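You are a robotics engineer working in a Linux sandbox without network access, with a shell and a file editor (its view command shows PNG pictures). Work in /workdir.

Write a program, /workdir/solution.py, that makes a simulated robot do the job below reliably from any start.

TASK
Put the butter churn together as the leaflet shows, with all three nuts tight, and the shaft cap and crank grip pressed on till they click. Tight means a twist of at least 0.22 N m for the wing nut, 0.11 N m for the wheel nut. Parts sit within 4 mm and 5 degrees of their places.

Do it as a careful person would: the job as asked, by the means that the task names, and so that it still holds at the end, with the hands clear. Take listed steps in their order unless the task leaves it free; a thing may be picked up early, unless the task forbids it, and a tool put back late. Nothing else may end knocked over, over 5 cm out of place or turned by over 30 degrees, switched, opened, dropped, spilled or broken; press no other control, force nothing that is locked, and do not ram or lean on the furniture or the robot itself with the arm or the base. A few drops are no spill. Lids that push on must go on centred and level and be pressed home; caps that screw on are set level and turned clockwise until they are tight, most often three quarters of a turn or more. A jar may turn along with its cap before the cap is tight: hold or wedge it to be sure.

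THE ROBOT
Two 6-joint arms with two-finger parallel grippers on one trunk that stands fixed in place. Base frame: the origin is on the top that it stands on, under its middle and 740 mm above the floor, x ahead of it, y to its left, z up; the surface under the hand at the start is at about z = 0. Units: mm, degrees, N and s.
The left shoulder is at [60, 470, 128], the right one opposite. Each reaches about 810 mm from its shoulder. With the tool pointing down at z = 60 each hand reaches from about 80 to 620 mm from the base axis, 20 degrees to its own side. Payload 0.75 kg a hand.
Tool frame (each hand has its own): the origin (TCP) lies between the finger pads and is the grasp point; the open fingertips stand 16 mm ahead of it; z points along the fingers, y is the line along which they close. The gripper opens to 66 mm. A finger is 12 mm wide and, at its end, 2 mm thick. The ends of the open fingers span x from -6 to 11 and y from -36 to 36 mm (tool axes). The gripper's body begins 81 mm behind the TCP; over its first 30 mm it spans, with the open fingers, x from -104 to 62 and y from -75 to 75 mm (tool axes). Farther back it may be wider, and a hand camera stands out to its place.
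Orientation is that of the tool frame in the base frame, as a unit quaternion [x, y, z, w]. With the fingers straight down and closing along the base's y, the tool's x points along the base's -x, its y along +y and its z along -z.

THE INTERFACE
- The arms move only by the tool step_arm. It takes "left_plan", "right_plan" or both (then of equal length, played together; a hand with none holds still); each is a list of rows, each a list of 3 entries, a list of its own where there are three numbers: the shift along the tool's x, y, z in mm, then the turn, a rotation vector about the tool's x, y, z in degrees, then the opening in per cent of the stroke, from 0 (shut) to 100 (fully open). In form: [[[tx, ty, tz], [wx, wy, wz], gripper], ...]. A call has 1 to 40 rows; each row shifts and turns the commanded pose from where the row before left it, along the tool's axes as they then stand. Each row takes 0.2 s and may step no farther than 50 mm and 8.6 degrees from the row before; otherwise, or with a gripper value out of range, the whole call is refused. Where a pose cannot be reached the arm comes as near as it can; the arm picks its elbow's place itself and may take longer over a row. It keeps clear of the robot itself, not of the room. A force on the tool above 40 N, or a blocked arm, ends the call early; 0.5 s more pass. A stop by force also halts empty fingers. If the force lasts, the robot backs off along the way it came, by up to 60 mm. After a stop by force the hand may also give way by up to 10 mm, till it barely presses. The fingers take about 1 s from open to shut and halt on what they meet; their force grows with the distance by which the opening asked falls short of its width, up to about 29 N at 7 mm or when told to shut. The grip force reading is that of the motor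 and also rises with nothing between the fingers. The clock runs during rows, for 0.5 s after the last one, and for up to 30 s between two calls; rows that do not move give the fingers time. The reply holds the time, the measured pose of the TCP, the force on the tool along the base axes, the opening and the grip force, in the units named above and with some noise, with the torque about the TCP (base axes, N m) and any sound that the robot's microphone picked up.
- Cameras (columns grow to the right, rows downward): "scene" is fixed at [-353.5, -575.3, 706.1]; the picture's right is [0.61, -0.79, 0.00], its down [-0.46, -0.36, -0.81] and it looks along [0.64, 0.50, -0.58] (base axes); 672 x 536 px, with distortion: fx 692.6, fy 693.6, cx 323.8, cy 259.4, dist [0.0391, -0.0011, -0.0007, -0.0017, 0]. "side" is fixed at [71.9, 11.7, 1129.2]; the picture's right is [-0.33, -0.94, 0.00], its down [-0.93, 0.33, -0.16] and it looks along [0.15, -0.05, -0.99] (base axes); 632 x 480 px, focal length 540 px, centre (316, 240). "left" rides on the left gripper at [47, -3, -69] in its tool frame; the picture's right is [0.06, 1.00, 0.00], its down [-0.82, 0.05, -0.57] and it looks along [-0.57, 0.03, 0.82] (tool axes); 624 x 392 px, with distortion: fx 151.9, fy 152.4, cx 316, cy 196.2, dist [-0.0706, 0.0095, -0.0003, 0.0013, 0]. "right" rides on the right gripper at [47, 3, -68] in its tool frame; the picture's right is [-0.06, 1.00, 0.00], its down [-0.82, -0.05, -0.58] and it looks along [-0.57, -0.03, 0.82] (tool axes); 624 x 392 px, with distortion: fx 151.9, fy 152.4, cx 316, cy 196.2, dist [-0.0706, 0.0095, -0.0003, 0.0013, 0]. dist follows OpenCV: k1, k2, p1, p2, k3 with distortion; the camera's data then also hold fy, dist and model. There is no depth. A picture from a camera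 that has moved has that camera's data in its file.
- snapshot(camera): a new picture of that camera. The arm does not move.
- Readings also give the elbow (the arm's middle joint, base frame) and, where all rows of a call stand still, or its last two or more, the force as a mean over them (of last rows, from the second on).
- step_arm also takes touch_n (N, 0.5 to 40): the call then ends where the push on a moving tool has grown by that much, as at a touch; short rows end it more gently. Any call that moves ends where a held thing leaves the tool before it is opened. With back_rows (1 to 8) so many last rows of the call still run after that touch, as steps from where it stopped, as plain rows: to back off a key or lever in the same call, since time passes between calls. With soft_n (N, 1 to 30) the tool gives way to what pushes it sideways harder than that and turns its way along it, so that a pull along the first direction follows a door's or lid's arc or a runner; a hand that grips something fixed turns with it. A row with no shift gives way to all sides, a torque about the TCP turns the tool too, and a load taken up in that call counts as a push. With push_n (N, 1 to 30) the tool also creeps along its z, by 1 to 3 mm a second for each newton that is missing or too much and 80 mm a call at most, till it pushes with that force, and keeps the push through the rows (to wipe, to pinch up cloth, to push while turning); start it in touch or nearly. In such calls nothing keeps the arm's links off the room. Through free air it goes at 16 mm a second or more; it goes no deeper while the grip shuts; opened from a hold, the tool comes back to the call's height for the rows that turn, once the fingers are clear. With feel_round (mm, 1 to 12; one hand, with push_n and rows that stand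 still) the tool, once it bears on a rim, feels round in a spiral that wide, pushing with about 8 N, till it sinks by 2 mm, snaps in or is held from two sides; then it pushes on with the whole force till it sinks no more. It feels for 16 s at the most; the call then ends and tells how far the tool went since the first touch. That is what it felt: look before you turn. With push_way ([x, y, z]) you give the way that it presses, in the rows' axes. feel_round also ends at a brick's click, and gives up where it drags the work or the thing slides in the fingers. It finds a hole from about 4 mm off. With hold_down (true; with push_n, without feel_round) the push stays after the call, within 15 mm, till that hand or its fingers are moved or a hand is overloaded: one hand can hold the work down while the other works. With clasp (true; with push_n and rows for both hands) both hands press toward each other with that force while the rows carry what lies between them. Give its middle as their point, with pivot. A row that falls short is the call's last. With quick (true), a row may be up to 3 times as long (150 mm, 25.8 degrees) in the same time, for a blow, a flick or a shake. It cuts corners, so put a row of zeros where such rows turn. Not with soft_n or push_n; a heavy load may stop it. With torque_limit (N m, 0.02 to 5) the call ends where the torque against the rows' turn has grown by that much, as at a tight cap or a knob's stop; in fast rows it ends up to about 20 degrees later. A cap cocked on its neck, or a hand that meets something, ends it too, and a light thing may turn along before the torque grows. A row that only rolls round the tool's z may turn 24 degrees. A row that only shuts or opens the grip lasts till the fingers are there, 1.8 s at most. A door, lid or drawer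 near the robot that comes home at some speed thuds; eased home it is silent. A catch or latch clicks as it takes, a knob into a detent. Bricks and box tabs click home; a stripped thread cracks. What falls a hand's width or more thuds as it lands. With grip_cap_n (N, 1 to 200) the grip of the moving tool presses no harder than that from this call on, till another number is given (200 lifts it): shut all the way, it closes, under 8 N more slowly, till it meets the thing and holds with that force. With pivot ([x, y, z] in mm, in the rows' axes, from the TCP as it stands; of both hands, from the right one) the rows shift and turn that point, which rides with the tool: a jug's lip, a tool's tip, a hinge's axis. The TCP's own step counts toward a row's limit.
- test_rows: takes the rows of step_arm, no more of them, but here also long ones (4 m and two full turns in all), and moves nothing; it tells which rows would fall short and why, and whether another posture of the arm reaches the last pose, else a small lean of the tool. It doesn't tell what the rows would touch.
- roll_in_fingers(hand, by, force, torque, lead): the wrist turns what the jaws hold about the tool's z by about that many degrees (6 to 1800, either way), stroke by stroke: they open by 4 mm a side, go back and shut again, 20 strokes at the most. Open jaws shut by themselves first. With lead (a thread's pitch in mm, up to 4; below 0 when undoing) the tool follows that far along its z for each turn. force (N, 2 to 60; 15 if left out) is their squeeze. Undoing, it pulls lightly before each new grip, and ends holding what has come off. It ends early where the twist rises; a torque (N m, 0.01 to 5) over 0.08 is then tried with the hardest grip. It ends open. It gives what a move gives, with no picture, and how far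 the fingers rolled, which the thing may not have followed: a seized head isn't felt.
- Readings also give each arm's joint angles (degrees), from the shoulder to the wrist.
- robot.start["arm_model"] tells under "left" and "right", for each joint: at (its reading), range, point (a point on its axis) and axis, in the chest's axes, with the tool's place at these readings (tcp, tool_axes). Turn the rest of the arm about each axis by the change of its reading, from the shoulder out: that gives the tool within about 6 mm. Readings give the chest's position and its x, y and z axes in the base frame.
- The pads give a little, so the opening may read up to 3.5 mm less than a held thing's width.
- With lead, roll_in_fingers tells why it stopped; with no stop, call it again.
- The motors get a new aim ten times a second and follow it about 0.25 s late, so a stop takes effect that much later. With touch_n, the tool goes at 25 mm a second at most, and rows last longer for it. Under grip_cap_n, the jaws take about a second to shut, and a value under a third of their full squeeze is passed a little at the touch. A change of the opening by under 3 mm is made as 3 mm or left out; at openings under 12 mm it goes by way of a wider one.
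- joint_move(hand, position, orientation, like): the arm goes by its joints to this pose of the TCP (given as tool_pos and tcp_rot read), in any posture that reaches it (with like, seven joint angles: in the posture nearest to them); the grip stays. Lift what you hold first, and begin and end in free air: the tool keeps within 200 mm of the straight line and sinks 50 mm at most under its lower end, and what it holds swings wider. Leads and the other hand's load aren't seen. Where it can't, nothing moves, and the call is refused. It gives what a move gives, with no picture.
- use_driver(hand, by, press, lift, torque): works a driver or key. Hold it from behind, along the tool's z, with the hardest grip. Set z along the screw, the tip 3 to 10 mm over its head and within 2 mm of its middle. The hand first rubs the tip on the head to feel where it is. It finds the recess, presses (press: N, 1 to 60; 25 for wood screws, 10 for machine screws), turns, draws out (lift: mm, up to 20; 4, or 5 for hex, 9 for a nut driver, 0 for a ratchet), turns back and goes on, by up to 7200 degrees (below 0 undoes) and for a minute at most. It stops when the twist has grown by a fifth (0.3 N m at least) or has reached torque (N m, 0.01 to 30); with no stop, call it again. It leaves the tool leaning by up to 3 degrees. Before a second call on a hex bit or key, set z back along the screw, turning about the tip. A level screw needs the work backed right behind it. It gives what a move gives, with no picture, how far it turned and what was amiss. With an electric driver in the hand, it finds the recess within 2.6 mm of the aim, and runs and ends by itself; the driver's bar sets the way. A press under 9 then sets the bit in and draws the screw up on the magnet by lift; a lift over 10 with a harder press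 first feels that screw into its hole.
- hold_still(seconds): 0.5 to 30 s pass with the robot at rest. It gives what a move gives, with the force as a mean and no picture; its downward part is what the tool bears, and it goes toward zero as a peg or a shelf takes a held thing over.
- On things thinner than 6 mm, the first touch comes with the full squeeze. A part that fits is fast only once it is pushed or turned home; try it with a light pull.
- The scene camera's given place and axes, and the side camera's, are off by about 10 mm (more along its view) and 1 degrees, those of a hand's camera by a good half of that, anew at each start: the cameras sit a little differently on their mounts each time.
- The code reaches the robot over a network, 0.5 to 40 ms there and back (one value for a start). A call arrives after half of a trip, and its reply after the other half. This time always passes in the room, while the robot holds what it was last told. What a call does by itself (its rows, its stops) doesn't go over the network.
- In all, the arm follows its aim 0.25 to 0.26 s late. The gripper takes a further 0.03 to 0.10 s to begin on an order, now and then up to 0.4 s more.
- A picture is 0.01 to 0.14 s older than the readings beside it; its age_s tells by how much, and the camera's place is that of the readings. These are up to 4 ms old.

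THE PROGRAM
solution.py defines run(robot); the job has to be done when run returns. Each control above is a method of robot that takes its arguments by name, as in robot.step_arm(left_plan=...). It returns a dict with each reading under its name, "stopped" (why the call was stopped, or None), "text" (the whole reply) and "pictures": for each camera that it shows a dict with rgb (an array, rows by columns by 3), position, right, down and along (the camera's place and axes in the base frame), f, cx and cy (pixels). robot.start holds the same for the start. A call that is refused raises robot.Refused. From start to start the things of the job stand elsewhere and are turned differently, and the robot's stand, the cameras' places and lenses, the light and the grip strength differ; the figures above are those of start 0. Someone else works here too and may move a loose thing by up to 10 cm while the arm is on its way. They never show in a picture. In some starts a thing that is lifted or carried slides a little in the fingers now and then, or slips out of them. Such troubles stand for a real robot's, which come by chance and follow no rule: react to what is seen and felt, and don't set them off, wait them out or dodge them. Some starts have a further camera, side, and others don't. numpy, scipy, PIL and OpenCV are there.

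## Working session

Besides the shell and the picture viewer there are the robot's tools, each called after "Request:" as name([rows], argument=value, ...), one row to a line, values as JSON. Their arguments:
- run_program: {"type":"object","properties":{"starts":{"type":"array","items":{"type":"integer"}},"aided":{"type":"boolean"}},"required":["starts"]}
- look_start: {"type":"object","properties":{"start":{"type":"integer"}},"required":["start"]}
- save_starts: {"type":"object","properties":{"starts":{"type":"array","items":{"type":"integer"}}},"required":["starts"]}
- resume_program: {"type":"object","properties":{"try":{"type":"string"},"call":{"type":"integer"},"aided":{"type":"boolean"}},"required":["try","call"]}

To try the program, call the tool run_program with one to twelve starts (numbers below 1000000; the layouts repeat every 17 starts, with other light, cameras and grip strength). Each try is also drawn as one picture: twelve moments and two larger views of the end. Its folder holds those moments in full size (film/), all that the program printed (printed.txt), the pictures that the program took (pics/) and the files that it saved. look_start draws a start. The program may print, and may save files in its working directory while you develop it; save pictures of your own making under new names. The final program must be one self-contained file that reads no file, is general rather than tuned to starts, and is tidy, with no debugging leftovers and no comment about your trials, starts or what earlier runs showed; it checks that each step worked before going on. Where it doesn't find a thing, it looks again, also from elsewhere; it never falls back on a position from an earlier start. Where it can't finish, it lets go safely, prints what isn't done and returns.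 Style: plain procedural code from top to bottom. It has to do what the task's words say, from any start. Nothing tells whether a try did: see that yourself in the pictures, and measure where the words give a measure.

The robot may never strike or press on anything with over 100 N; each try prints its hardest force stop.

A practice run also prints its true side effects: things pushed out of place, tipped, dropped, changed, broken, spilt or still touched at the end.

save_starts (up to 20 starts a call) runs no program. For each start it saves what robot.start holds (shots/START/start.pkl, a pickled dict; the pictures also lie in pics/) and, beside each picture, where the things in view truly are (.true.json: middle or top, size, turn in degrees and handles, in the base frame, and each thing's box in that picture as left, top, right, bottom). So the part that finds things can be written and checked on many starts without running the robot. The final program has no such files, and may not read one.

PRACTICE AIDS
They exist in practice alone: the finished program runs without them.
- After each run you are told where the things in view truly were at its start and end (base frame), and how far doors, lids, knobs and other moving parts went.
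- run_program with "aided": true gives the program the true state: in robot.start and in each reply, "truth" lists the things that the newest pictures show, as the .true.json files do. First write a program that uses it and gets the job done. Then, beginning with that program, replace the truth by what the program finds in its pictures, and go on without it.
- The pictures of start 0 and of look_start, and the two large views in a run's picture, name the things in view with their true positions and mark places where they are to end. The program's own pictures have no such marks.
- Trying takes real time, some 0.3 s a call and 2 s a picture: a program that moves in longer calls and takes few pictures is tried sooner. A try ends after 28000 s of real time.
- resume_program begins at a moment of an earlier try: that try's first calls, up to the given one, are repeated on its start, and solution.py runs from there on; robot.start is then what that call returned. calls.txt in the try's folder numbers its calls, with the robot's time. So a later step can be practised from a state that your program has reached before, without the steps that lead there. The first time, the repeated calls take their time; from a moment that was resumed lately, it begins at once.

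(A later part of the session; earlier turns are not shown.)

```bash
cd /workdir; cat src/a_core.py src/m_steps.py src/z_main.py
```

```text
"""Assembles the butter churn in the order of its leaflet, with the two hand cameras as the only eyes."""
import re
from types import SimpleNamespace as Record

import cv2
import numpy as np
from scipy import ndimage
from scipy.optimize import least_squares, linear_sum_assignment
from scipy.spatial.transform import Rotation

HANDS = ("left", "right")
UP = np.array([0.0, 0.0, 1.0])
DEG = np.pi / 180
world = Record()


class Trouble(Exception):
    """A step did not go as it should."""


class Missing(Trouble):
    """A part was looked for all over the table, in vain."""


# ---------------------------------------------------------------- geometry

def rot(vector):
    """Rotation matrix of a rotation vector in degrees."""
    return cv2.Rodrigues(np.array(vector, float) * DEG)[0]


def rot_x(a):
    c, s = np.cos(a * DEG), np.sin(a * DEG)
    return np.array([[1, 0, 0], [0, c, -s], [0, s, c]])


def rot_y(a):
    c, s = np.cos(a * DEG), np.sin(a * DEG)
    return np.array([[c, 0, s], [0, 1, 0], [-s, 0, c]])


def rot_z(a):
    c, s = np.cos(a * DEG), np.sin(a * DEG)
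    return np.array([[c, -s, 0], [s, c, 0], [0, 0, 1]])


def rot_vector(matrix):
    return Rotation.from_matrix(matrix).as_rotvec() / DEG


def norm(v):
    return np.linalg.norm(v, axis=-1)


def bearing(v):
    return np.arctan2(v[1], v[0]) / DEG


def wrap(angle, period=360):
    return (angle + period / 2) % period - period / 2


def polar(radius, angle, z=0.0):
    return np.array([radius * np.cos(angle * DEG), radius * np.sin(angle * DEG), z])


def at_height(p, z):
    return np.array([p[0], p[1], z], float)


def facing(yaw, pitch=0.0):
    """Tool axes with the fingers down, the camera looking toward yaw, and the fingers swung that way by pitch."""
    return rot_z(yaw) @ rot_y(180 - pitch)


# ---------------------------------------------------------------- the arms

UPPER_ARM = np.array([59.55, 0.0, 300.0])
FOREARM, WRIST = 300.0, 199.8
PAD = 3.5  # the middle of the finger pads lies this far along the tool's x
FLANGE = rot_y(90)
JOINT_LOW = np.array([-168, -70, -74, -120, 14, -165])
JOINT_HIGH = np.array([168, 66, 80, 120, 121, 165])


def forward(q):
    """TCP, tool axes and elbow, from the shoulder, at six joint angles."""
    upper = rot_z(q[0]) @ rot_y(q[1])
    fore = upper @ rot_y(q[2])
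    tool = fore @ rot_x(q[3]) @ rot_y(q[4]) @ rot_x(q[5]) @ FLANGE
    elbow = upper @ UPPER_ARM
    return elbow + FOREARM * fore[:, 0] + WRIST * tool[:, 2], tool, elbow


def inverse(p, axes):
    """Joint angles for a TCP given from the shoulder; the elbow is straight where it is out of reach."""
    w = p - WRIST * axes[:, 2]
    d, a, bend = norm(w), norm(UPPER_ARM), np.arctan2(UPPER_ARM[0], UPPER_ARM[2]) / DEG
    at_shoulder = np.arccos(np.clip((a * a + d * d - FOREARM ** 2) / (2 * a * d), -1, 1)) / DEG
    at_elbow = np.arccos(np.clip((a * a + FOREARM ** 2 - d * d) / (2 * a * FOREARM), -1, 1)) / DEG
    q = [bearing(w), np.arctan2(norm(w[:2]), w[2]) / DEG - at_shoulder - bend, 90 - at_elbow + bend]
    m = (rot_z(q[0]) @ rot_y(q[1] + q[2])).T @ axes @ FLANGE.T
    wrist = [np.arctan2(m[1, 0], -m[2, 0]), np.arccos(np.clip(m[0, 0], -1, 1)), np.arctan2(m[0, 1], m[0, 2])]
    return np.r_[q, np.array(wrist) / DEG]


def true_pose(arm, q, errors=None):
    """Where the tool really is. errors: joint zeros, shift and tilt of the shoulder, turn and shift of the camera."""
    e = arm.errors if errors is None else errors
    p, axes, _ = forward(q + e[:6])
    tilt = rot([e[9], e[10], 0])
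    return arm.shoulder + e[6:9] + tilt @ p, tilt @ axes


def joints_for(arm, p, axes):
    """The joint readings at which the tool really has this pose."""
    e = arm.errors
    tilt = rot([e[9], e[10], 0])
    return inverse(tilt.T @ (p - arm.shoulder - e[6:9]), tilt.T @ axes) - e[:6]


def take_readings(reply):
    world.reply = reply
    world.clicks += bool(re.search(r"heard:.*(snap|click)", reply["text"]))
    for arm in world.arms:
        arm.read = np.array(reply[arm.name + "_tool_pos"]) - arm.shoulder
        arm.q = inverse(arm.read, Rotation.from_quat(reply[arm.name + "_tcp_rot"]).as_matrix())
        arm.p, arm.axes = true_pose(arm, arm.q)
        arm.opening = reply[arm.name + "_opening"]
        arm.force = np.array(reply[arm.name + "_contact_force"])


def set_up(robot):
    world.robot, world.arms, world.clicks = robot, [], 0
    world.dice, world.setbacks = np.random.default_rng(0), 0
    start = robot.start
    for name in HANDS:
        shoulder = np.array(start["chest position"]) + start["arm_model"][name]["point"][1]
        world.arms.append(Record(name=name, shoulder=shoulder, errors=np.zeros(17), grip=66.0, held=None,
                                 rows=np.inf, settled=(np.zeros(6), np.zeros(6))))
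    take_readings(start)
    for arm in world.arms:
        arm.aim = arm.q.copy()
        camera, axes = start["pictures"][arm.name], forward(arm.q)[1]
        arm.mount_axes = axes.T @ picture_axes(camera)
        arm.mount = axes.T @ (np.array(camera["position"]) - arm.shoulder - arm.read)


# ---------------------------------------------------------------- cameras

def picture_axes(camera):
    u, _, v = np.linalg.svd(np.array([camera["right"], camera["down"], camera["along"]], float).T)
    return u @ v


def place_camera(view, errors=None):
    """Camera position and axes of a view under its arm's calibration."""
    arm = view.arm
    e = arm.errors if errors is None else errors
    view.p, view.axes = true_pose(arm, view.q, e)
    view.eye = view.p + view.axes @ (arm.mount + e[14:17])
    view.frame = view.axes @ rot(e[11:14]) @ arm.mount_axes


def make_view(arm, camera):
    axes = picture_axes(camera) @ arm.mount_axes.T
    q = inverse(np.array(camera["position"]) - axes @ arm.mount - arm.shoulder, axes)
    matrix = np.array([[camera["f"], 0, camera["cx"]], [0, camera.get("fy", camera["f"]), camera["cy"]], [0, 0, 1]])
    view = Record(arm=arm, q=q, rgb=camera["rgb"], matrix=matrix, dist=np.array(camera.get("dist", [0] * 5), float),
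                  opening=arm.opening)
    place_camera(view)
    return view


def look(arm):
    return make_view(arm, world.robot.snapshot(camera=arm.name)["pictures"][arm.name])


def project(view, points):
    """Pixels of points; those beside or behind the camera come out far off the picture."""
    c = (points - view.eye) @ view.frame
    depth = np.maximum(c[..., 2], 0.28 * norm(c[..., :2]) + 1e-6)
    x, y = c[..., 0] / depth, c[..., 1] / depth
    k1, k2, p1, p2, k3 = view.dist
    r = x * x + y * y
    u = view.matrix[0, 0] * (x * k + 2 * p1 * x * y + p2 * (r + 2 * x * x)) + view.matrix[0, 2]
    v = view.matrix[1, 1] * (y * k + p1 * (r + 2 * y * y) + 2 * p2 * x * y) + view.matrix[1, 2]
    return np.stack([u, v], -1)


def camera_rays(view, pixels):
    flat = cv2.undistortPointsIter(np.array(pixels, float).reshape(-1, 1, 2), view.matrix, view.dist, None, None,
                                   (cv2.TERM_CRITERIA_COUNT, 40, 0)).reshape(-1, 2)
    return np.c_[flat, np.ones(len(flat))]


def on_level(view, rays, z=0.0):
    """Where rays of the camera meet the level z."""
    d = rays @ view.frame.T
    return view.eye + d * ((z - view.eye[2]) / d[:, 2:])


def sample(image, pixels, outside=0):
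    """An image's values at an array of pixels."""
    flat = pixels.reshape(-1, 2).astype(np.float32)
    grid = np.zeros((-(-len(flat) // 512) * 512, 2), np.float32)
    grid[:len(flat)] = flat
    values = cv2.remap(image, grid.reshape(-1, 512, 2), None, cv2.INTER_LINEAR, borderValue=(outside,) * 4)
    return values.reshape(len(grid), -1)[:len(flat)].reshape(pixels.shape[:-1] + image.shape[2:])


def blur(image, sigma):
    return cv2.GaussianBlur(image, (0, 0), sigma)


def masked_blur(image, mask, sigma):
    return blur(image * mask, sigma) / (blur(mask, sigma) + 1e-4)




# ---------------------------------------------------------------- the steps of the leaflet

ORDER = ("jar", "shaft", "paddle", "paddle", "seal", "lid", "wing nut", "wing nut", "cork", "pinion", "cap", "spacer",
         "wheel", "wheel nut", "grip")
URGES = {"cap": 2, "grip": 4, "wheel": 3, "wing nut": 9, "wheel nut": 9}
PUSHES = {"cork": 22, "cap": 30, "grip": 30}


def follow_shaft(views):
    """Brings the shaft's lean and turn up to date. The lid holds it upright; a paddle shows its turn best."""
    shaft, lid, paddle = named("shaft"), named("lid"), named("paddle")
    if lid.fitted:
        shaft.p, yaw = at_height(lid.p, shaft.p[2]), bearing(shaft.axes[:, 0])
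        _, axes, support = fit(views, world.shapes["shaft's top"], shaft.p, rot_z(yaw), [0.6, 0.6, 0, 0, 0, 40])
        turn = wrap(bearing(axes[:, 0]) - yaw, 90) * (support > 0.25)
        shaft.axes = rot_z(yaw + (turn if abs(turn) > 14 else 0.4 * turn))
    else:
        shaft.p, shaft.axes, support = fit(views, shaft.shape, shaft.p, shaft.axes,
                                           [0.7, 0.7, 0, 0.7, 0.7, 2 if paddle.fitted else 30], neighbours(shaft))
    note('shaft', shaft.p - named("base").p, shaft.axes[:, 2], bearing(shaft.axes[:, 0]), '%.2f' % support, seen('shaft'))


def move_churn(host, p, axes):
    """Takes all that is on the churn along to a new pose of its base or lid."""
    turn, pivot = axes @ host.axes.T, host.p
    for part in world.parts:
        if part.fitted or part.p[2] > 15 and norm((part.p - pivot)[:2]) < 100:
            part.p, part.axes = p + turn @ (part.p - pivot), turn @ part.axes


def find_churn(host):
    """Looks for the churn from high above, in many places and turns round those that it had."""
    if not named("jar").fitted:
        return place_base()
    views = look_round(world.worker, at_height(host.p, 130), 220, (72, 60), (-50, 50))
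    starts = [host.p + polar(22 * ring, a) for ring in range(4) for a in np.linspace(0, 360, 6 * ring + 1)[:max(6 * ring, 1)]]
    p, axes, support = max((fit(views, host.shape, start, rot_z(turn) @ host.axes, [8, 8, 0, 0, 0, 8])
                            for start in starts for turn in range(-44, 45, 22)), key=lambda fitted: fitted[2])
    note('find churn', p - host.p, rot_vector(axes @ host.axes.T)[2], support)
    if support > 0.25:
        move_churn(host, p, axes)


def look_at_churn(part):
    """Looks at the churn round a part's place and brings the poses of all fitted parts up to date; gives the views."""
    base, shaft, lid, pinion, wheel = (named(name) for name in ("base", "shaft", "lid", "pinion", "wheel"))
    arm = world.worker
    make_way(arm)
    if part.name == "jar":
        views = look_round(arm, base.p + 60 * UP, 200, (52, 65), (-45, 45))
    else:
        target = at_height((base.p + seat_of(part).p) / 2, 160 if lid.fitted else 130)
        views = look_round(arm, target, 105 if lid.fitted else 120, (32, 45), (-70, 0, 70))
    host = lid if lid.fitted else base
    support, p, axes = 0, host.p, host.axes
    for spread in (3, 10):
        if support < 0.4:
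            fitted = fit(views, host.shape, host.p, host.axes, [spread, spread, 0, 0, 0, 2 * spread], neighbours(host))
            p, axes, support = fitted if fitted[2] > support else (p, axes, support)
    note('churn', host.name, len(views), p - host.p, rot_vector(axes @ host.axes.T)[2], '%.2f' % support)
    if support < (0.22 if norm(p - host.p) < 2 else 0.3):
        find_churn(host)
        raise Trouble("the churn is not where it was")
    move_churn(host, p, axes)
    if shaft.fitted and norm((pinion.p - base.p)[:2]) > 30:
        follow_shaft(views)
    if pinion.fitted and not wheel.fitted:
        _, pinion.axes, support = fit(views, pinion.shape, pinion.p, pinion.axes, [0.7, 0.7, 0, 0, 0, 14], neighbours(pinion))
        note('pinion', bearing(pinion.axes[:, 0]), '%.2f' % support, seen('pinion'))
    if wheel.fitted and norm((named("grip").p - base.p)[:2]) > 90:
        _, wheel.axes, support = fit(views, wheel.shape, wheel.p, wheel.axes, [0.7, 0.7, 0, 0, 0, 5], neighbours(wheel))
        find_pin(wheel, views + look_round(arm, wheel.p + 20 * UP, 100, (68, 78), (0,)))
        note('wheel', bearing(wheel.axes[:, 0]), '%.2f' % support, seen('wheel'))
    return views


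def is_seated(part):
    """Looks at a part that was let go on the churn; tells whether it sits in its place, and keeps its pose if not."""
    let_go_at = part.p[2]
    views = look_at_churn(part)
    seat = seat_of(part)
    shape = world.shapes["wheel nut from afar"] if part.name == "wheel nut" else part.shape
    yaw, above = bearing(part.axes[:, 0]), max(let_go_at - seat.p[2], 6)
    turn = {"lid": 2, "wheel": 6, "paddle": 14, "pinion": 14, "shaft": 30, "wing nut": 45}.get(part.name, 0)
    others = neighbours(Record(p=seat.p, stands_for=part))
    aside = 3.5 if part.name == "grip" else 1.5
    home = fit(views, shape, seat.p, rot_z(yaw), [aside, aside, 0.7, 1, 1, turn], others)
    high = fit(views, shape, seat.p + (above / 2 + 2) * UP, rot_z(yaw),
               [aside + 0.5, aside + 0.5, above / 3, 4, 4, turn], others)
    part.p, part.axes, support = high if high[2] > home[2] + 0.04 else home
    if part.name == "grip" and is_seen(part, support):  # pressing turns the wheel
        named("wheel").axes = rot_z(bearing(part.p - named("wheel").p))
        seat = seat_of(part)
    off, tilt = part.p - seat.p, np.arccos(min(part.axes[2, 2], 1)) / DEG
    note('seated?', part.name, 'home', home[0] - seat.p, '%.2f' % home[2], 'high', high[0] - seat.p, '%.2f' % high[2], 'tilt %.1f' % tilt, seen(part.name))
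    part.found = is_seen(part, support)
    if not part.found:
        part.p, part.dropped = at_height(seat.p, let_go_at), True
        return False
    seated = norm(off[:2]) < 3.5 and off[2] < 2.2 and tilt < 4
    if seated:
        part.p = at_height(part.p, seat.p[2])
    if seated and part.name != "shaft":
        part.axes = rot_z(bearing(part.axes[:, 0]))
    if seated and part.name == "paddle":
        shaft = named("shaft")
        shaft.axes = rot_z(wrap(bearing(part.axes[:, 0]) - bearing(shaft.axes[:, 0]), 90)) @ shaft.axes
    return seated


def tighten(nut, arm=None):
    arm, world.churn_seen = arm or reach_for_nut(nut), False
    tight = screw(arm, nut, 360 * (nut.p[2] - nut.floor + 3) / THREADS[nut.name][0])
    leave_nut(arm, nut)
    lid, p = named("lid"), nut.p
    move_churn(lid, lid.p + at_height(p - seat_of(nut).p, 0), lid.axes)
    nut.p = p
    if not tight:
        raise Trouble("the %s does not become tight" % nut.name)


def tighten_first_nut():
    if not world.churn_seen:
        look_at_churn(named("wing nut"))
    tighten(named("wing nut"))


def screw_on(arm, nut, seat):
    """Screws a nut down that is on its thread. The first wing nut stops short, so that it does not lever the lid up."""
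    nut.p, nut.axes, nut.floor = at_height(nut.p, min(nut.p[2], seat.p[2] + 7)), rot_z(bearing(nut.axes[:, 0])), seat.p[2]
    arm = arm or reach_for_nut(nut)
    arm.held = None
    if nut.name == "wing nut" and nut.slot == 0:
        screw(arm, nut, 360 * max(nut.p[2] - nut.floor - 0.4, 0.5) / THREADS[nut.name][0])
        leave_nut(arm, nut)
    else:
        tighten(nut, arm)


def is_started(part, seat):
    """Whether a part is on its stud, axle or shaft, or in its hole, already."""
    return part.found and upright(part) and norm((part.p - seat.p)[:2]) < 4 and seat.p[2] - 3 < part.p[2] < seat.mouth[2] + 1


def fit_part(part):
    """One try at a step of the leaflet. A part that is half way on is urged on a few times, and then taken off again."""
    arm = next((arm for arm in world.arms if arm.held is part), None)
    if not part.found and norm((part.p - named("base").p)[:2]) < 130 and part.p[2] > 15:
        is_seated(part)
    elif not (world.churn_seen or arm):
        look_at_churn(part)
    seat, world.churn_seen = seat_of(part), False
    if arm or not is_started(part, seat):
        arm, part.urged, part.clicks = arm or fetch(part, seat), 0, world.clicks
        if part.name in NUTS:
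            catch_thread(arm, part, seat)
        else:
            put_on(arm, part, seat)
            let_go(arm)
    elif part.urged < URGES.get(part.name, 1) or part.name in ("cap", "grip") and world.clicks > part.clicks:
        part.urged += 1
    else:
        fetch(part, seat)
        raise Trouble("the %s has to be put on anew" % part.name)
    if part.name in NUTS:
        screw_on(arm, part, seat)
    elif part.name in PUSHES and world.clicks == part.clicks:
        part.p, part.axes = at_height(part.p, max(part.p[2], seat.p[2])), np.eye(3)
        press(part, PUSHES[part.name])
    elif part.name == "wheel" and not arm:
        rock_wheel(part)
    if not is_seated(part):
        raise Trouble("the %s does not sit in its place" % part.name)
    if part.name in ("cap", "grip") and world.clicks == part.clicks:
        raise Trouble("the %s has not clicked" % part.name)
    part.fitted = world.churn_seen = True


def empty_hands():
    """Sets down what a hand still holds, but for the shaft, which cannot stand; lifts fingers that have shut on nothing."""
    for arm in world.arms:
        if arm.held and arm.held.name != "shaft":
            put_back(arm)
        elif arm.grip == 0 and not arm.held:
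            follow(arm, raised(arm, arm.q, arm.p[2] + 40), 10)
            arm.grip = 20


def keep_trying(action, *arguments):
    """Does a step, and starts it again from where things are when something goes amiss."""
    lost = 0
    for world.setbacks in range(12):
        try:
            empty_hands()
            return action(*arguments)
        except (Trouble, world.robot.Refused) as trouble:
            note('TROUBLE', trouble)
            lost += isinstance(trouble, Missing)
            if world.setbacks == 11 or lost == 2:
                raise
            print("Trying again:", trouble)


def make_parts():
    world.shapes, world.worker, world.churn_seen, world.leaflet_balls = make_shapes(), None, False, np.zeros((0, 4))
    world.parts = [Record(name=name, slot=slot, shape=world.shapes[name], p=np.zeros(3), axes=np.eye(3), found=False,
                          fitted=False, dropped=False, looked_at=[], missed=0, urged=0, clicks=0, in_holder=name == "shaft")
                   for name in list(COLOURS) + ["shaft"] for slot in range(max(ORDER.count(name), 1))]


def prepare():
    place_base()
    clear_round_churn()
    named("base").fitted = True


def steps():
    """The job as a list of what is to be done: its name, the function and its arguments."""
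    todo = [("finding the parts", survey), ("placing the base", prepare)]
    for n, name in enumerate(ORDER):
        part = named(name, ORDER[:n].count(name))
        todo.append(("the " + name, fit_part, part))
        if name == "wing nut" and part.slot == 1:
            todo.append(("tightening the first wing nut", tighten_first_nut))
    return todo


def clear_hands():
    """Sets down whatever is still held, the shaft in its holder, and takes both hands away."""
    for arm in world.arms:
        try:
            if arm.held is named("shaft"):
                set_down(arm, named("holder").p + 20 * UP, rot_z(bearing(arm.held.axes[:, 0])))
            empty_hands()
            park(arm)
        except (Trouble, world.robot.Refused) as trouble:
            print("The %s hand is not parked: %s" % (arm.name, trouble))


def run(robot):
    set_up(robot)
    make_parts()
    todo = steps()
    try:
        while todo:
            keep_trying(*todo[0][1:])
            del todo[0]
        print("The churn is put together.")
    except Exception as trouble:
        print("Giving up:", trouble)
        print("Not done:", ", ".join(name for name, *_ in todo))
    clear_hands()
```

```bash
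cd /workdir; cat src/g_handle.py
```

```text
# ---------------------------------------------------------------- taking parts and setting them down

# How each upright part is taken: radius and height of the point between the pads, the lowest level for the
# fingertips, the width there, and the bearings of the closing line.
ALL_ROUND = range(0, 180, 15)
GRIPS = {
    "jar": (50.5, 97, 82, 3, range(0, 360, 15)),
    "shaft": (0, 113, 100, 7, ALL_ROUND),
    "paddle": (0, 23, 15, 30.5, (45, 135)),
    "seal": (49.2, 12, 3, 11.6, range(0, 360, 15)),
    "lid": (0, 21, 16, 24, ALL_ROUND),
    "wing nut": (0, 9, 5, 15.6, [90]),
    "cork": (0, 19, 13, 26, ALL_ROUND),
    "pinion": (0, 6, 2.5, 26.5, range(18, 180, 36)),
    "cap": (0, 8, 3, 16, ALL_ROUND),
    "spacer": (0, 7, 2.5, 19, ALL_ROUND),
    "wheel": (0, 15, 11.5, 22, ALL_ROUND),
    "wheel nut": (0, 16, 9, 22.6, np.arange(22.5, 180, 45)),
    "grip": (0, 39, 28, 20.6, ALL_ROUND),
}
# For a part on its side or on its head: the height along its axis at which it is taken, and the width there.
LYING_GRIPS = {"wing nut": (15.5, 36), "grip": (38, 20.6), "cork": (17, 25.8), "cap": (8.5, 16), "spacer": (8, 18.8),
               "pinion": (7.5, 26.5), "wheel nut": (15, 23)}
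GRIP_NECK = 14, 15
# How a part lies on its side: its axes and the height of its origin.
LYING = {"wing nut": (rot_x(90), 7.8), "grip": (rot_y(86), 7.5), "cork": (rot_y(90), 12.9), "cap": (rot_y(90), 8),
         "spacer": (rot_y(90), 9.4), "pinion": (rot_y(90), 12.8), "wheel nut": (rot_y(90), 11.5)}
# How far the hand can lean over when it stands a part up, and from what tilt the part then rights itself.
LEANS = {"wing nut": (46, 25), "grip": (58, 3)}
PITCHES, LYING_PITCHES, ROLLS = (0, 15, -15, 30, -30), (0, 20, -20, 30, -30, 39, -39), (0, 7, -7)


# The least support by which a part counts as seen; glass, teeth and thin steel show their edges less clearly.
FAINT = {"jar": 0.18, "shaft": 0.2, "wheel": 0.18, "pinion": 0.24, "wing nut": 0.28, "wheel nut": 0.28, "grip": 0.4}


def is_seen(part, support):
    return support > FAINT.get(part.name, 0.3)


def named(name, slot=0):
    return [part for part in world.parts if part.name == name][slot]


def upright(part):
    return part.axes[2, 2] > 0.9


def on_head(axes):
    return axes[2, 2] < -0.9


def overturned(axes):
    """Whether a part is on its head or, as a wing nut can be, propped on its wings."""
    return axes[2, 2] < -0.3


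def middle(part):
    return part.p + part.axes[:, 2] * (part.shape.height - 10) / 2


def grasps(part, pitches, rolls, snug):
    """The ways to take a part: pose of the tool, the point between the pads and the part's width there.

    Snug ones need less room, and only serve to move a part as it lies."""
    if upright(part):
        radius, height, floor, width, bearings = GRIPS[part.name]
        own = bearing(part.axes[:, 0])
        spots = [(part.p + part.axes @ polar(radius, b, height), own + b) for b in bearings]
        floor += part.p[2]
    else:
        (height, width), floor = GRIP_NECK if snug and part.name == "grip" else LYING_GRIPS[part.name], 0.0
        bearings = range(0, 180, 20) if on_head(part.axes) else [bearing(part.axes[:, 2]) + 90]
        spots = [(part.p + height * part.axes[:, 2], closing) for closing in bearings]
    top = part.p[2] + (part.shape.balls @ np.r_[part.axes[2], 1]).max()
    wings = part.axes[:, 0] * (part.name == "wing nut")
    opening = width + (9 if width > 31 or snug else 16)
    pad = 1.0 if part.name == "wheel nut" and upright(part) else PAD  # it is turned about the wrist's own axis
    for spot, closing in spots:
        for yaw in (closing + 90, closing - 90):
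            slope = np.clip(0.6 * np.arcsin(wings[2]) / DEG, -20, 20) * np.sign(wings @ polar(1, yaw + 90))
            for pitch in pitches:
                point = spot + polar(19 * abs(wings[2]) * np.tan(pitch * DEG), yaw)  # over the lower wing's tip
                for roll in rolls if abs(wings[2]) < 0.15 else (0,):
                    axes = rot_z(yaw) @ rot_x(slope + roll) @ facing(0, pitch)
                    tip = floor + 5 * abs(axes[2, 0]) + (opening / 2 + 2) * abs(axes[2, 1])
                    beyond = max((point[2] - tip) / -axes[2, 2], -3 if wings.any() else 2.5)
                    beyond = beyond if upright(part) else min(beyond, 1.4 * height - 7)
                    p = point + axes @ [-pad, 0, beyond - 16]
                    yield Record(p=p, axes=axes, point=point, width=width, opening=opening, pitch=pitch, roll=roll, snug=snug,
                                 rise=max(top - tip, 0) + 16, in_hand=(part.p - p) @ axes, in_hand_axes=axes.T @ part.axes)


def strain_of_pose(arm, p, axes, rise, opening, balls, margin):
    """How awkward it is to come down to a pose from above; None if it cannot be done."""
    if not (within_reach(arm, p, axes, 598) and within_reach(arm, p + rise * UP, axes, 598)):
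        return None
    q = joints_for(arm, p, axes)
    gap = clearance(arm, q, balls, opening)
    if gap > margin:
        gap = min(gap, clearance(arm, joints_for(arm, p + rise * UP, axes), balls, opening))
    if gap < margin:
        return None
    stretch = norm(p - WRIST * axes[:, 2] - arm.shoulder)
    return 0.05 * abs(q[5]) + 0.1 * abs(q[3]) + 0.5 * max(stretch - 575, 0) + 1.5 * max(14 - gap, 0)


def pegs(part):
    """The balls of a part's axle or pin, which the hand must keep off."""
    balls = part.shape.balls
    return balls[(part.name in ("lid", "wheel")) & (balls[:, 2] > 15) & (norm(balls[:, :2]) > 20)]


def ranked_grasps(arm, part, pitches, rolls=(0,), snug=False):
    balls, ranked = np.vstack([things(but=part), moved(pegs(part), part.p, part.axes)]), []
    margin = 3 if part.p[2] < 9 and not snug else 0
    for grasp in grasps(part, pitches, rolls, snug):
        cost = strain_of_pose(arm, grasp.p, grasp.axes, grasp.rise + 10, grasp.opening, balls, margin)
        if cost is not None:
            grasp.cost = cost + 0.6 * abs(grasp.pitch) + 2 * abs(grasp.roll) + world.dice.uniform(0, 4 * world.setbacks)
            ranked.append(grasp)
    return sorted(ranked, key=lambda grasp: grasp.cost)


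def holding_pose(hold, p, axes):
    """The tool's pose that puts a held part at this pose."""
    tool = axes @ hold.in_hand_axes.T
    return p - tool @ hold.in_hand, tool


def neighbours(part, within=130):
    return [other for other in world.parts if other is not getattr(part, "stands_for", part) and other.found
            and norm((other.p - part.p)[:2]) < within]


def refit(part, views, spread=3.0):
    """Fits a resting part to some views; gives the support. A lying wing nut may have rolled onto a wing."""
    yaw = 2 * spread if part.shape.period or not upright(part) else 0
    roll = 8 * (part.name == "wing nut" and not upright(part))
    part.p, part.axes, support = fit(views, part.shape, part.p, part.axes, [spread, spread, 0, roll, 0, yaw], neighbours(part),
                                     middle(part), rot_z(bearing(part.axes[:, 2])))
    return support


def carry_along(arm):
    """Updates the held part's pose from the tool's."""
    part = arm.held
    part.p, part.axes = arm.p + arm.axes @ part.in_hand, arm.axes @ part.in_hand_axes


def come_down_on(arm, part, grasp):
    """Brings the open fingers round a part, by sight."""
    p, axes = holding_pose(grasp, part.p, part.axes)
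    travel(arm, p + (grasp.rise + 10) * UP, axes)
    views = [look(arm)]
    support = refit(part, views)
    note('hover', part.name, arm.name, grasp.pitch, '%.2f' % support)
    if not is_seen(part, support):
        raise Trouble("the %s is not where it was" % part.name)
    p, axes = holding_pose(grasp, part.p, part.axes)
    settle(arm, p + grasp.rise * UP, axes, 0.9, back=10, tries=3)
    depth = p[2] - 0.8 * (not upright(part))
    if not sink(arm, depth, 10) and arm.force[2] < 4.5:  # it is only the joints' friction that holds the hand up
        arm.level = arm.p[2]
        sink(arm, depth)
    ease_off(arm, 2)
    support = refit(part, views + [look(arm)], 1.5)
    p, axes = holding_pose(grasp, part.p, part.axes)
    note('at grasp', (arm.p - p) @ axes, '%.2f' % support)
    if not is_seen(part, support) or arm.p[2] > p[2] + 4:
        relax(arm)
        move_to(arm, arm.p + (grasp.rise + 10) * UP)
        raise Trouble("the fingers do not get round the %s" % part.name)
    if abs((p - arm.p) @ axes[:, 0]) > 2:
        edge_up(arm, at_height(p, arm.p[2]), axes)


def take(arm, part, grasp):
    """Takes a part with the grasp, as it lies now, and lifts it a little."""
    make_way(arm)
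    set_fingers(arm, grasp.opening)
    come_down_on(arm, part, grasp)
    set_fingers(arm, 0)
    note('shut', arm.opening, grasp.width)
    if not max(grasp.width - 4.5, 1.2) < arm.opening < grasp.width + 4:
        set_fingers(arm, grasp.opening)
        move_to(arm, arm.p + (grasp.rise + 10) * UP)
        part.dropped = True
        raise Trouble("the fingers have not got hold of the %s" % part.name)
    arm.held, part.grasp, part.width, part.in_holder, part.sounded = part, grasp, grasp.width, False, 0
    part.in_hand, part.in_hand_axes = (part.p - arm.p) @ arm.axes, arm.axes.T @ part.axes
    part.in_hand[1], part.pinch = grasp.in_hand[1], (grasp.point - grasp.p) @ grasp.axes
    view = look(arm)
    fitted = fit_in_hand(view, part, [0.7, 1, 0.3, 0.7, 0.3, 3])
    part.support = fitted[2]
    keep_hold(arm, view, fitted)
    move_to(arm, arm.p + 30 * UP, step=8)
    measure_hold(arm, look(arm))


def fit_in_hand(view, part, spread, slid=0):
    """Fits a held part to a view, with the spread given along the axes of the tool less its pitch; the part may have slid."""
    turns = part.shape.period > 0 or part.name in ("jar", "seal") or not upright(part)
    axes = view.axes @ part.in_hand_axes
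    return fit([view], part.shape, view.p + view.axes @ part.in_hand - slid * axes[:, 2], axes,
               np.r_[spread[:5], spread[5] * turns], (), view.p + view.axes @ part.pinch, view.axes @ rot_y(part.grasp.pitch))


def keep_hold(arm, view, fitted):
    """Takes a fit as the way the held part sits in the fingers, and remembers where the view shows its edges."""
    part = arm.held
    note('hold', part.name, (fitted[0] - view.p) @ view.axes - part.in_hand, rot_vector(view.axes.T @ fitted[1] @ part.in_hand_axes.T), fitted[2])
    part.p, part.axes, _ = fitted
    part.in_hand, part.in_hand_axes = (part.p - view.p) @ view.axes, view.axes.T @ part.axes
    part.edges = clear_edges(view, part)
    carry_along(arm)


def measure_hold(arm, view):
    """Finds anew how the held part sits in the fingers if its edges have moved in the picture.

    The worse it fits compared with when it was taken, the wider it is looked for."""
    part = arm.held
    carry_along(arm)
    share = share_in_place(view, *part.edges)
    note('in place', part.name, '%.2f' % share, len(part.edges[0]), seen(part.name))
    if share > 0.5:
        if part.name == "lid":  # most of its edges stay in place when it turns
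            keep_hold(arm, view, fit_in_hand(view, part, [0.8, 0.2, 0.1, 0.1, 0.1, 12]))
        return
    best = fit_in_hand(view, part, [1.5, 1.5, 1, 1, 1 if part.name == "shaft" else 2, 12 if part.name == "lid" else 3])
    slide = 2 + 0.05 * part.shape.height
    searches = [(below, (3, 1.5, slide, *tilts, 6), 0) for below, *tilts in ((0.85, 3, 22), (0.65, 15, 10), (0.5, 3, 100))]
    if part.name == "shaft":
        searches = [(0.85 + slid / 200, (2, 1, 5, 1.5, 15, 15), slid) for slid in (0, 12, 24, 36)]
    near = best
    for below, spread, slid in searches:
        if (near if slid else best)[2] < below * part.support:
            wide = fit_in_hand(view, part, spread, slid)
            note('  near, far', evidence(view, part.shape, *best), evidence(view, part.shape, *wide), best[2], wide[2], part.support)
            gain = 1.4 if norm(wide[0] - best[0]) < 3.5 and wide[1][:, 2] @ best[1][:, 2] > np.cos(6 * DEG) else 1.15
            if wide[2] > gain * best[2] and evidence(view, part.shape, *wide) > gain * evidence(view, part.shape, *best) + 10:
                best = wide
    keep_hold(arm, view, best)


def has_slid(part):
    """Tells whether a held part has tilted in the fingers; its grasp is then taken to be as it is now."""
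    slid = part.in_hand_axes[:, 2] @ part.grasp.in_hand_axes[:, 2] < np.cos(5 * DEG)
    if slid:
        part.grasp = Record(**{**vars(part.grasp), "in_hand": part.in_hand, "in_hand_axes": part.in_hand_axes})
    return slid


def relax(arm):
    """Takes the strain out of the arm where it stands."""
    drive(arm, [arm.q - sag(arm.q)], 4)


def let_go(arm):
    part = arm.held
    carry_along(arm)
    relax(arm)
    set_fingers(arm, part.grasp.opening)
    arm.held = None
    move_to(arm, arm.p + (part.grasp.rise + 10) * UP, step=10)


def footprint(part):
    return moved(part.shape.balls, part.p, part.axes) * [1, 1, 0, 1]


def free_spots(part, keep_off):
    """Spots of the table with room for a part, the roomy and near ones first."""
    spots = MAP[::8, ::8].reshape(-1, 3).astype(float)
    reach = np.min([norm((spots - arm.shoulder)[:, :2]) for arm in world.arms], 0)
    spots = spots[(reach > 240) & (reach < 545)]
    spots = spots[[cv2.pointPolygonTest(world.table, spot[:2], False) > 0 for spot in spots]]
    balls = np.vstack([footprint(other) for other in world.parts if other.found and other is not part] + list(keep_off)
                      + [TRUNK[TRUNK[:, 2] < 120] + [0, 0, 0, 25], world.leaflet_balls + [0, 0, 0, 25]])
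    spare = np.array([(norm(balls[:, :2] - spot[:2]) - balls[:, 3]).min() for spot in spots])
    spare -= part.shape.radius if upright(part) else part.shape.height - 10
    order = np.argsort(0.15 * norm(spots - part.p) - np.minimum(spare, 55))
    return spots[order][spare[order] > 14]


def tilt_left(part, grasp):
    """How far from upright a part still is when the hand leans over as far as it can; 90 if it would not stand then.

    For an overturned part: how far from lying on its side."""
    most, steady = LEANS.get(part.name, (46, 15))
    most -= 7 * (grasp.in_hand_axes[0, 2] > 0.3)  # the hand's long side is then the low one
    tilt = np.arccos(np.clip(-grasp.in_hand_axes[2, 2], -1, 1)) / DEG - 90 * overturned(grasp.axes @ grasp.in_hand_axes)
    return max(tilt - most, 0) if tilt - most < steady and not grasp.snug else 90


def set_down_poses(part, grasp, spot):
    """Poses of a held part on the table at a spot: upright or on its side if it can be, or else as it lay."""
    tilt, way, axes = tilt_left(part, grasp), np.cross(UP, grasp.in_hand_axes[2]), grasp.axes @ grasp.in_hand_axes
    way, z = way / max(norm(way), 1e-9), (grasp.p + grasp.axes @ grasp.in_hand)[2]
    if tilt < 90 and overturned(axes):
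        z, axes = LYING[part.name][1] + 20 * np.sin(tilt * DEG), rot(way * (90 + tilt))
    elif tilt < 90:
        z, axes = 7.6 * np.sin(tilt * DEG), rot(way * tilt)
    return [(spot + z * UP, rot_z(yaw) @ axes) for yaw in range(0, 360, 20)]


def handy_poses(arm, part, grasp, spot, balls):
    """The four handiest poses in which an arm can set a part down at a spot."""
    poses = [(strain_of_pose(arm, *holding_pose(grasp, p, axes), grasp.rise + 14, grasp.opening, balls, 4), n, p, axes)
             for n, (p, axes) in enumerate(set_down_poses(part, grasp, spot))]
    return [pose[2:] for pose in sorted(pose for pose in poses if pose[0] is not None)[:4]]


def at_rest(part, p, axes):
    """The part as it will rest once it is let go at this pose."""
    if axes[2, 2] > 0.9:
        p, axes = at_height(p, 0), rot_z(bearing(axes[:, 0]))
    elif not on_head(axes) and part.name != "wing nut":
        lying, z = LYING[part.name]
        p, axes = at_height(p, z), rot_z(bearing(axes[:, 2]) - bearing(lying[:, 2])) @ lying
    return Record(**{**vars(part), "p": p, "axes": axes, "stands_for": part})


def plan_shifting(part, spots, suits=lambda rest: True, snug=False):
    """An arm and a grasp with which a part can be brought to one of the spots so that it suits there, and its pose."""
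    choices = [(tilt_left(part, grasp) // 8, grasp.cost, arm.name, n, arm, grasp) for arm in world.arms
               for n, grasp in enumerate(ranked_grasps(arm, part, PITCHES if upright(part) else LYING_PITCHES, ROLLS, snug))]
    balls, tried = things(but=part), {}
    for *_, arm, grasp in sorted(choices):
        kind = arm.name, grasp.pitch, grasp.roll, round(grasp.in_hand_axes[0, 2])
        tried[kind] = tried.get(kind, 0) + 1
        if tried[kind] > 2:
            continue
        for spot in [spot for spot in spots if norm((spot - arm.shoulder)[:2]) < 585 + 3 * abs(grasp.pitch)][:25]:
            for p, axes in handy_poses(arm, part, grasp, spot, balls):
                if suits(at_rest(part, p, axes)):
                    return arm, grasp, p, axes
    return None


def set_down(arm, p, axes):
    """Sets the held part down on the table at a pose, and looks where it has come to rest."""
    part = arm.held
    tool = holding_pose(part.grasp, p, axes)[1]
    travel(arm, p - tool @ part.in_hand + 30 * UP, tool)
    measure_hold(arm, look(arm))
    if has_slid(part):
        raise Trouble("the %s has slid in the fingers" % part.name)
    tool_p = p - tool @ part.in_hand
    settle(arm, tool_p + 14 * UP, tool, 2, back=10, tries=1)
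    sink(arm, tool_p[2] - 1.5, 8)
    note('set down', arm.p - tool_p, arm.force)
    let_go(arm)
    rest = at_rest(part, p, axes)
    part.p, part.axes = at_height(part.p, rest.p[2]), rest.axes
    support = refit(part, [look(arm)], 4)
    part.dropped |= not (is_seen(part, support) and upright(part))
    note('rests', part.p, '%.2f' % support, seen(part.name))


def shift_part(part, arm, grasp, p, axes):
    """Takes a part and sets it down elsewhere on the table."""
    note('shift', part.name, arm.name, grasp.pitch, grasp.roll, part.p, '->', p, axes[:, 2])
    take(arm, part, grasp)
    set_down(arm, p, axes)


def put_back(arm):
    """Sets the held part down on a free spot near by."""
    part, base = arm.held, named("base")
    carry_along(arm)
    if norm((part.p - base.p)[:2]) < 90:
        follow(arm, raised(arm, arm.q, arm.p[2] + max(190 - part.p[2], 15)) or [arm.q], 8)
    measure_hold(arm, look(arm))
    has_slid(part)
    balls = things()
    for spot in free_spots(part, [np.array([np.r_[base.p, 110]])]):
        for p, axes in handy_poses(arm, part, part.grasp, spot, balls):
            if route(arm, arm.q, joints_for(arm, *holding_pose(part.grasp, p + 30 * UP, axes)), 7):
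                note('put back', part.name, p)
                return set_down(arm, p, axes)
    raise Trouble("there is no room to set the %s down" % part.name)


def clear_away(part, keep_off):
    """Sets a part down out of the way, within the working arm's reach if it can be."""
    examine(part)
    spots = free_spots(part, keep_off)
    plan = (plan_shifting(part, [spot for spot in spots if norm((spot - world.worker.shoulder)[:2]) < 550], stands_or_can)
            or plan_shifting(part, spots, stands_or_can) or plan_shifting(part, spots) or plan_shifting(part, spots, snug=True))
    if plan:
        shift_part(part, *plan)
    return bool(plan)


def can_be_taken(part):
    """Whether a hand can take a part so that it can then stand upright."""
    pitches = (0, 15, -15) if upright(part) else LYING_PITCHES
    return any(tilt_left(part, grasp) < 90 for arm in world.arms for grasp in ranked_grasps(arm, part, pitches, ROLLS))


def stands_or_can(part):
    return upright(part) or can_be_taken(part)


def make_room(part):
    """Clears away a loose part that keeps the hands from this one; tells whether there was one."""
    loose = sorted((other for other in neighbours(part) if other.name in GRIPS and not other.fitted and not other.in_holder),
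                   key=lambda other: norm(other.p - part.p))
    for group in [[other] for other in loose] + [loose]:
        everything, world.parts = world.parts, [other for other in world.parts if not any(other is one for one in group)]
        freed = can_be_taken(part)
        world.parts = everything
        if freed and any(clear_away(other, [np.array([np.r_[part.p, 90], np.r_[named("base").p, 140]])]) for other in group):
            return True
    return False
```

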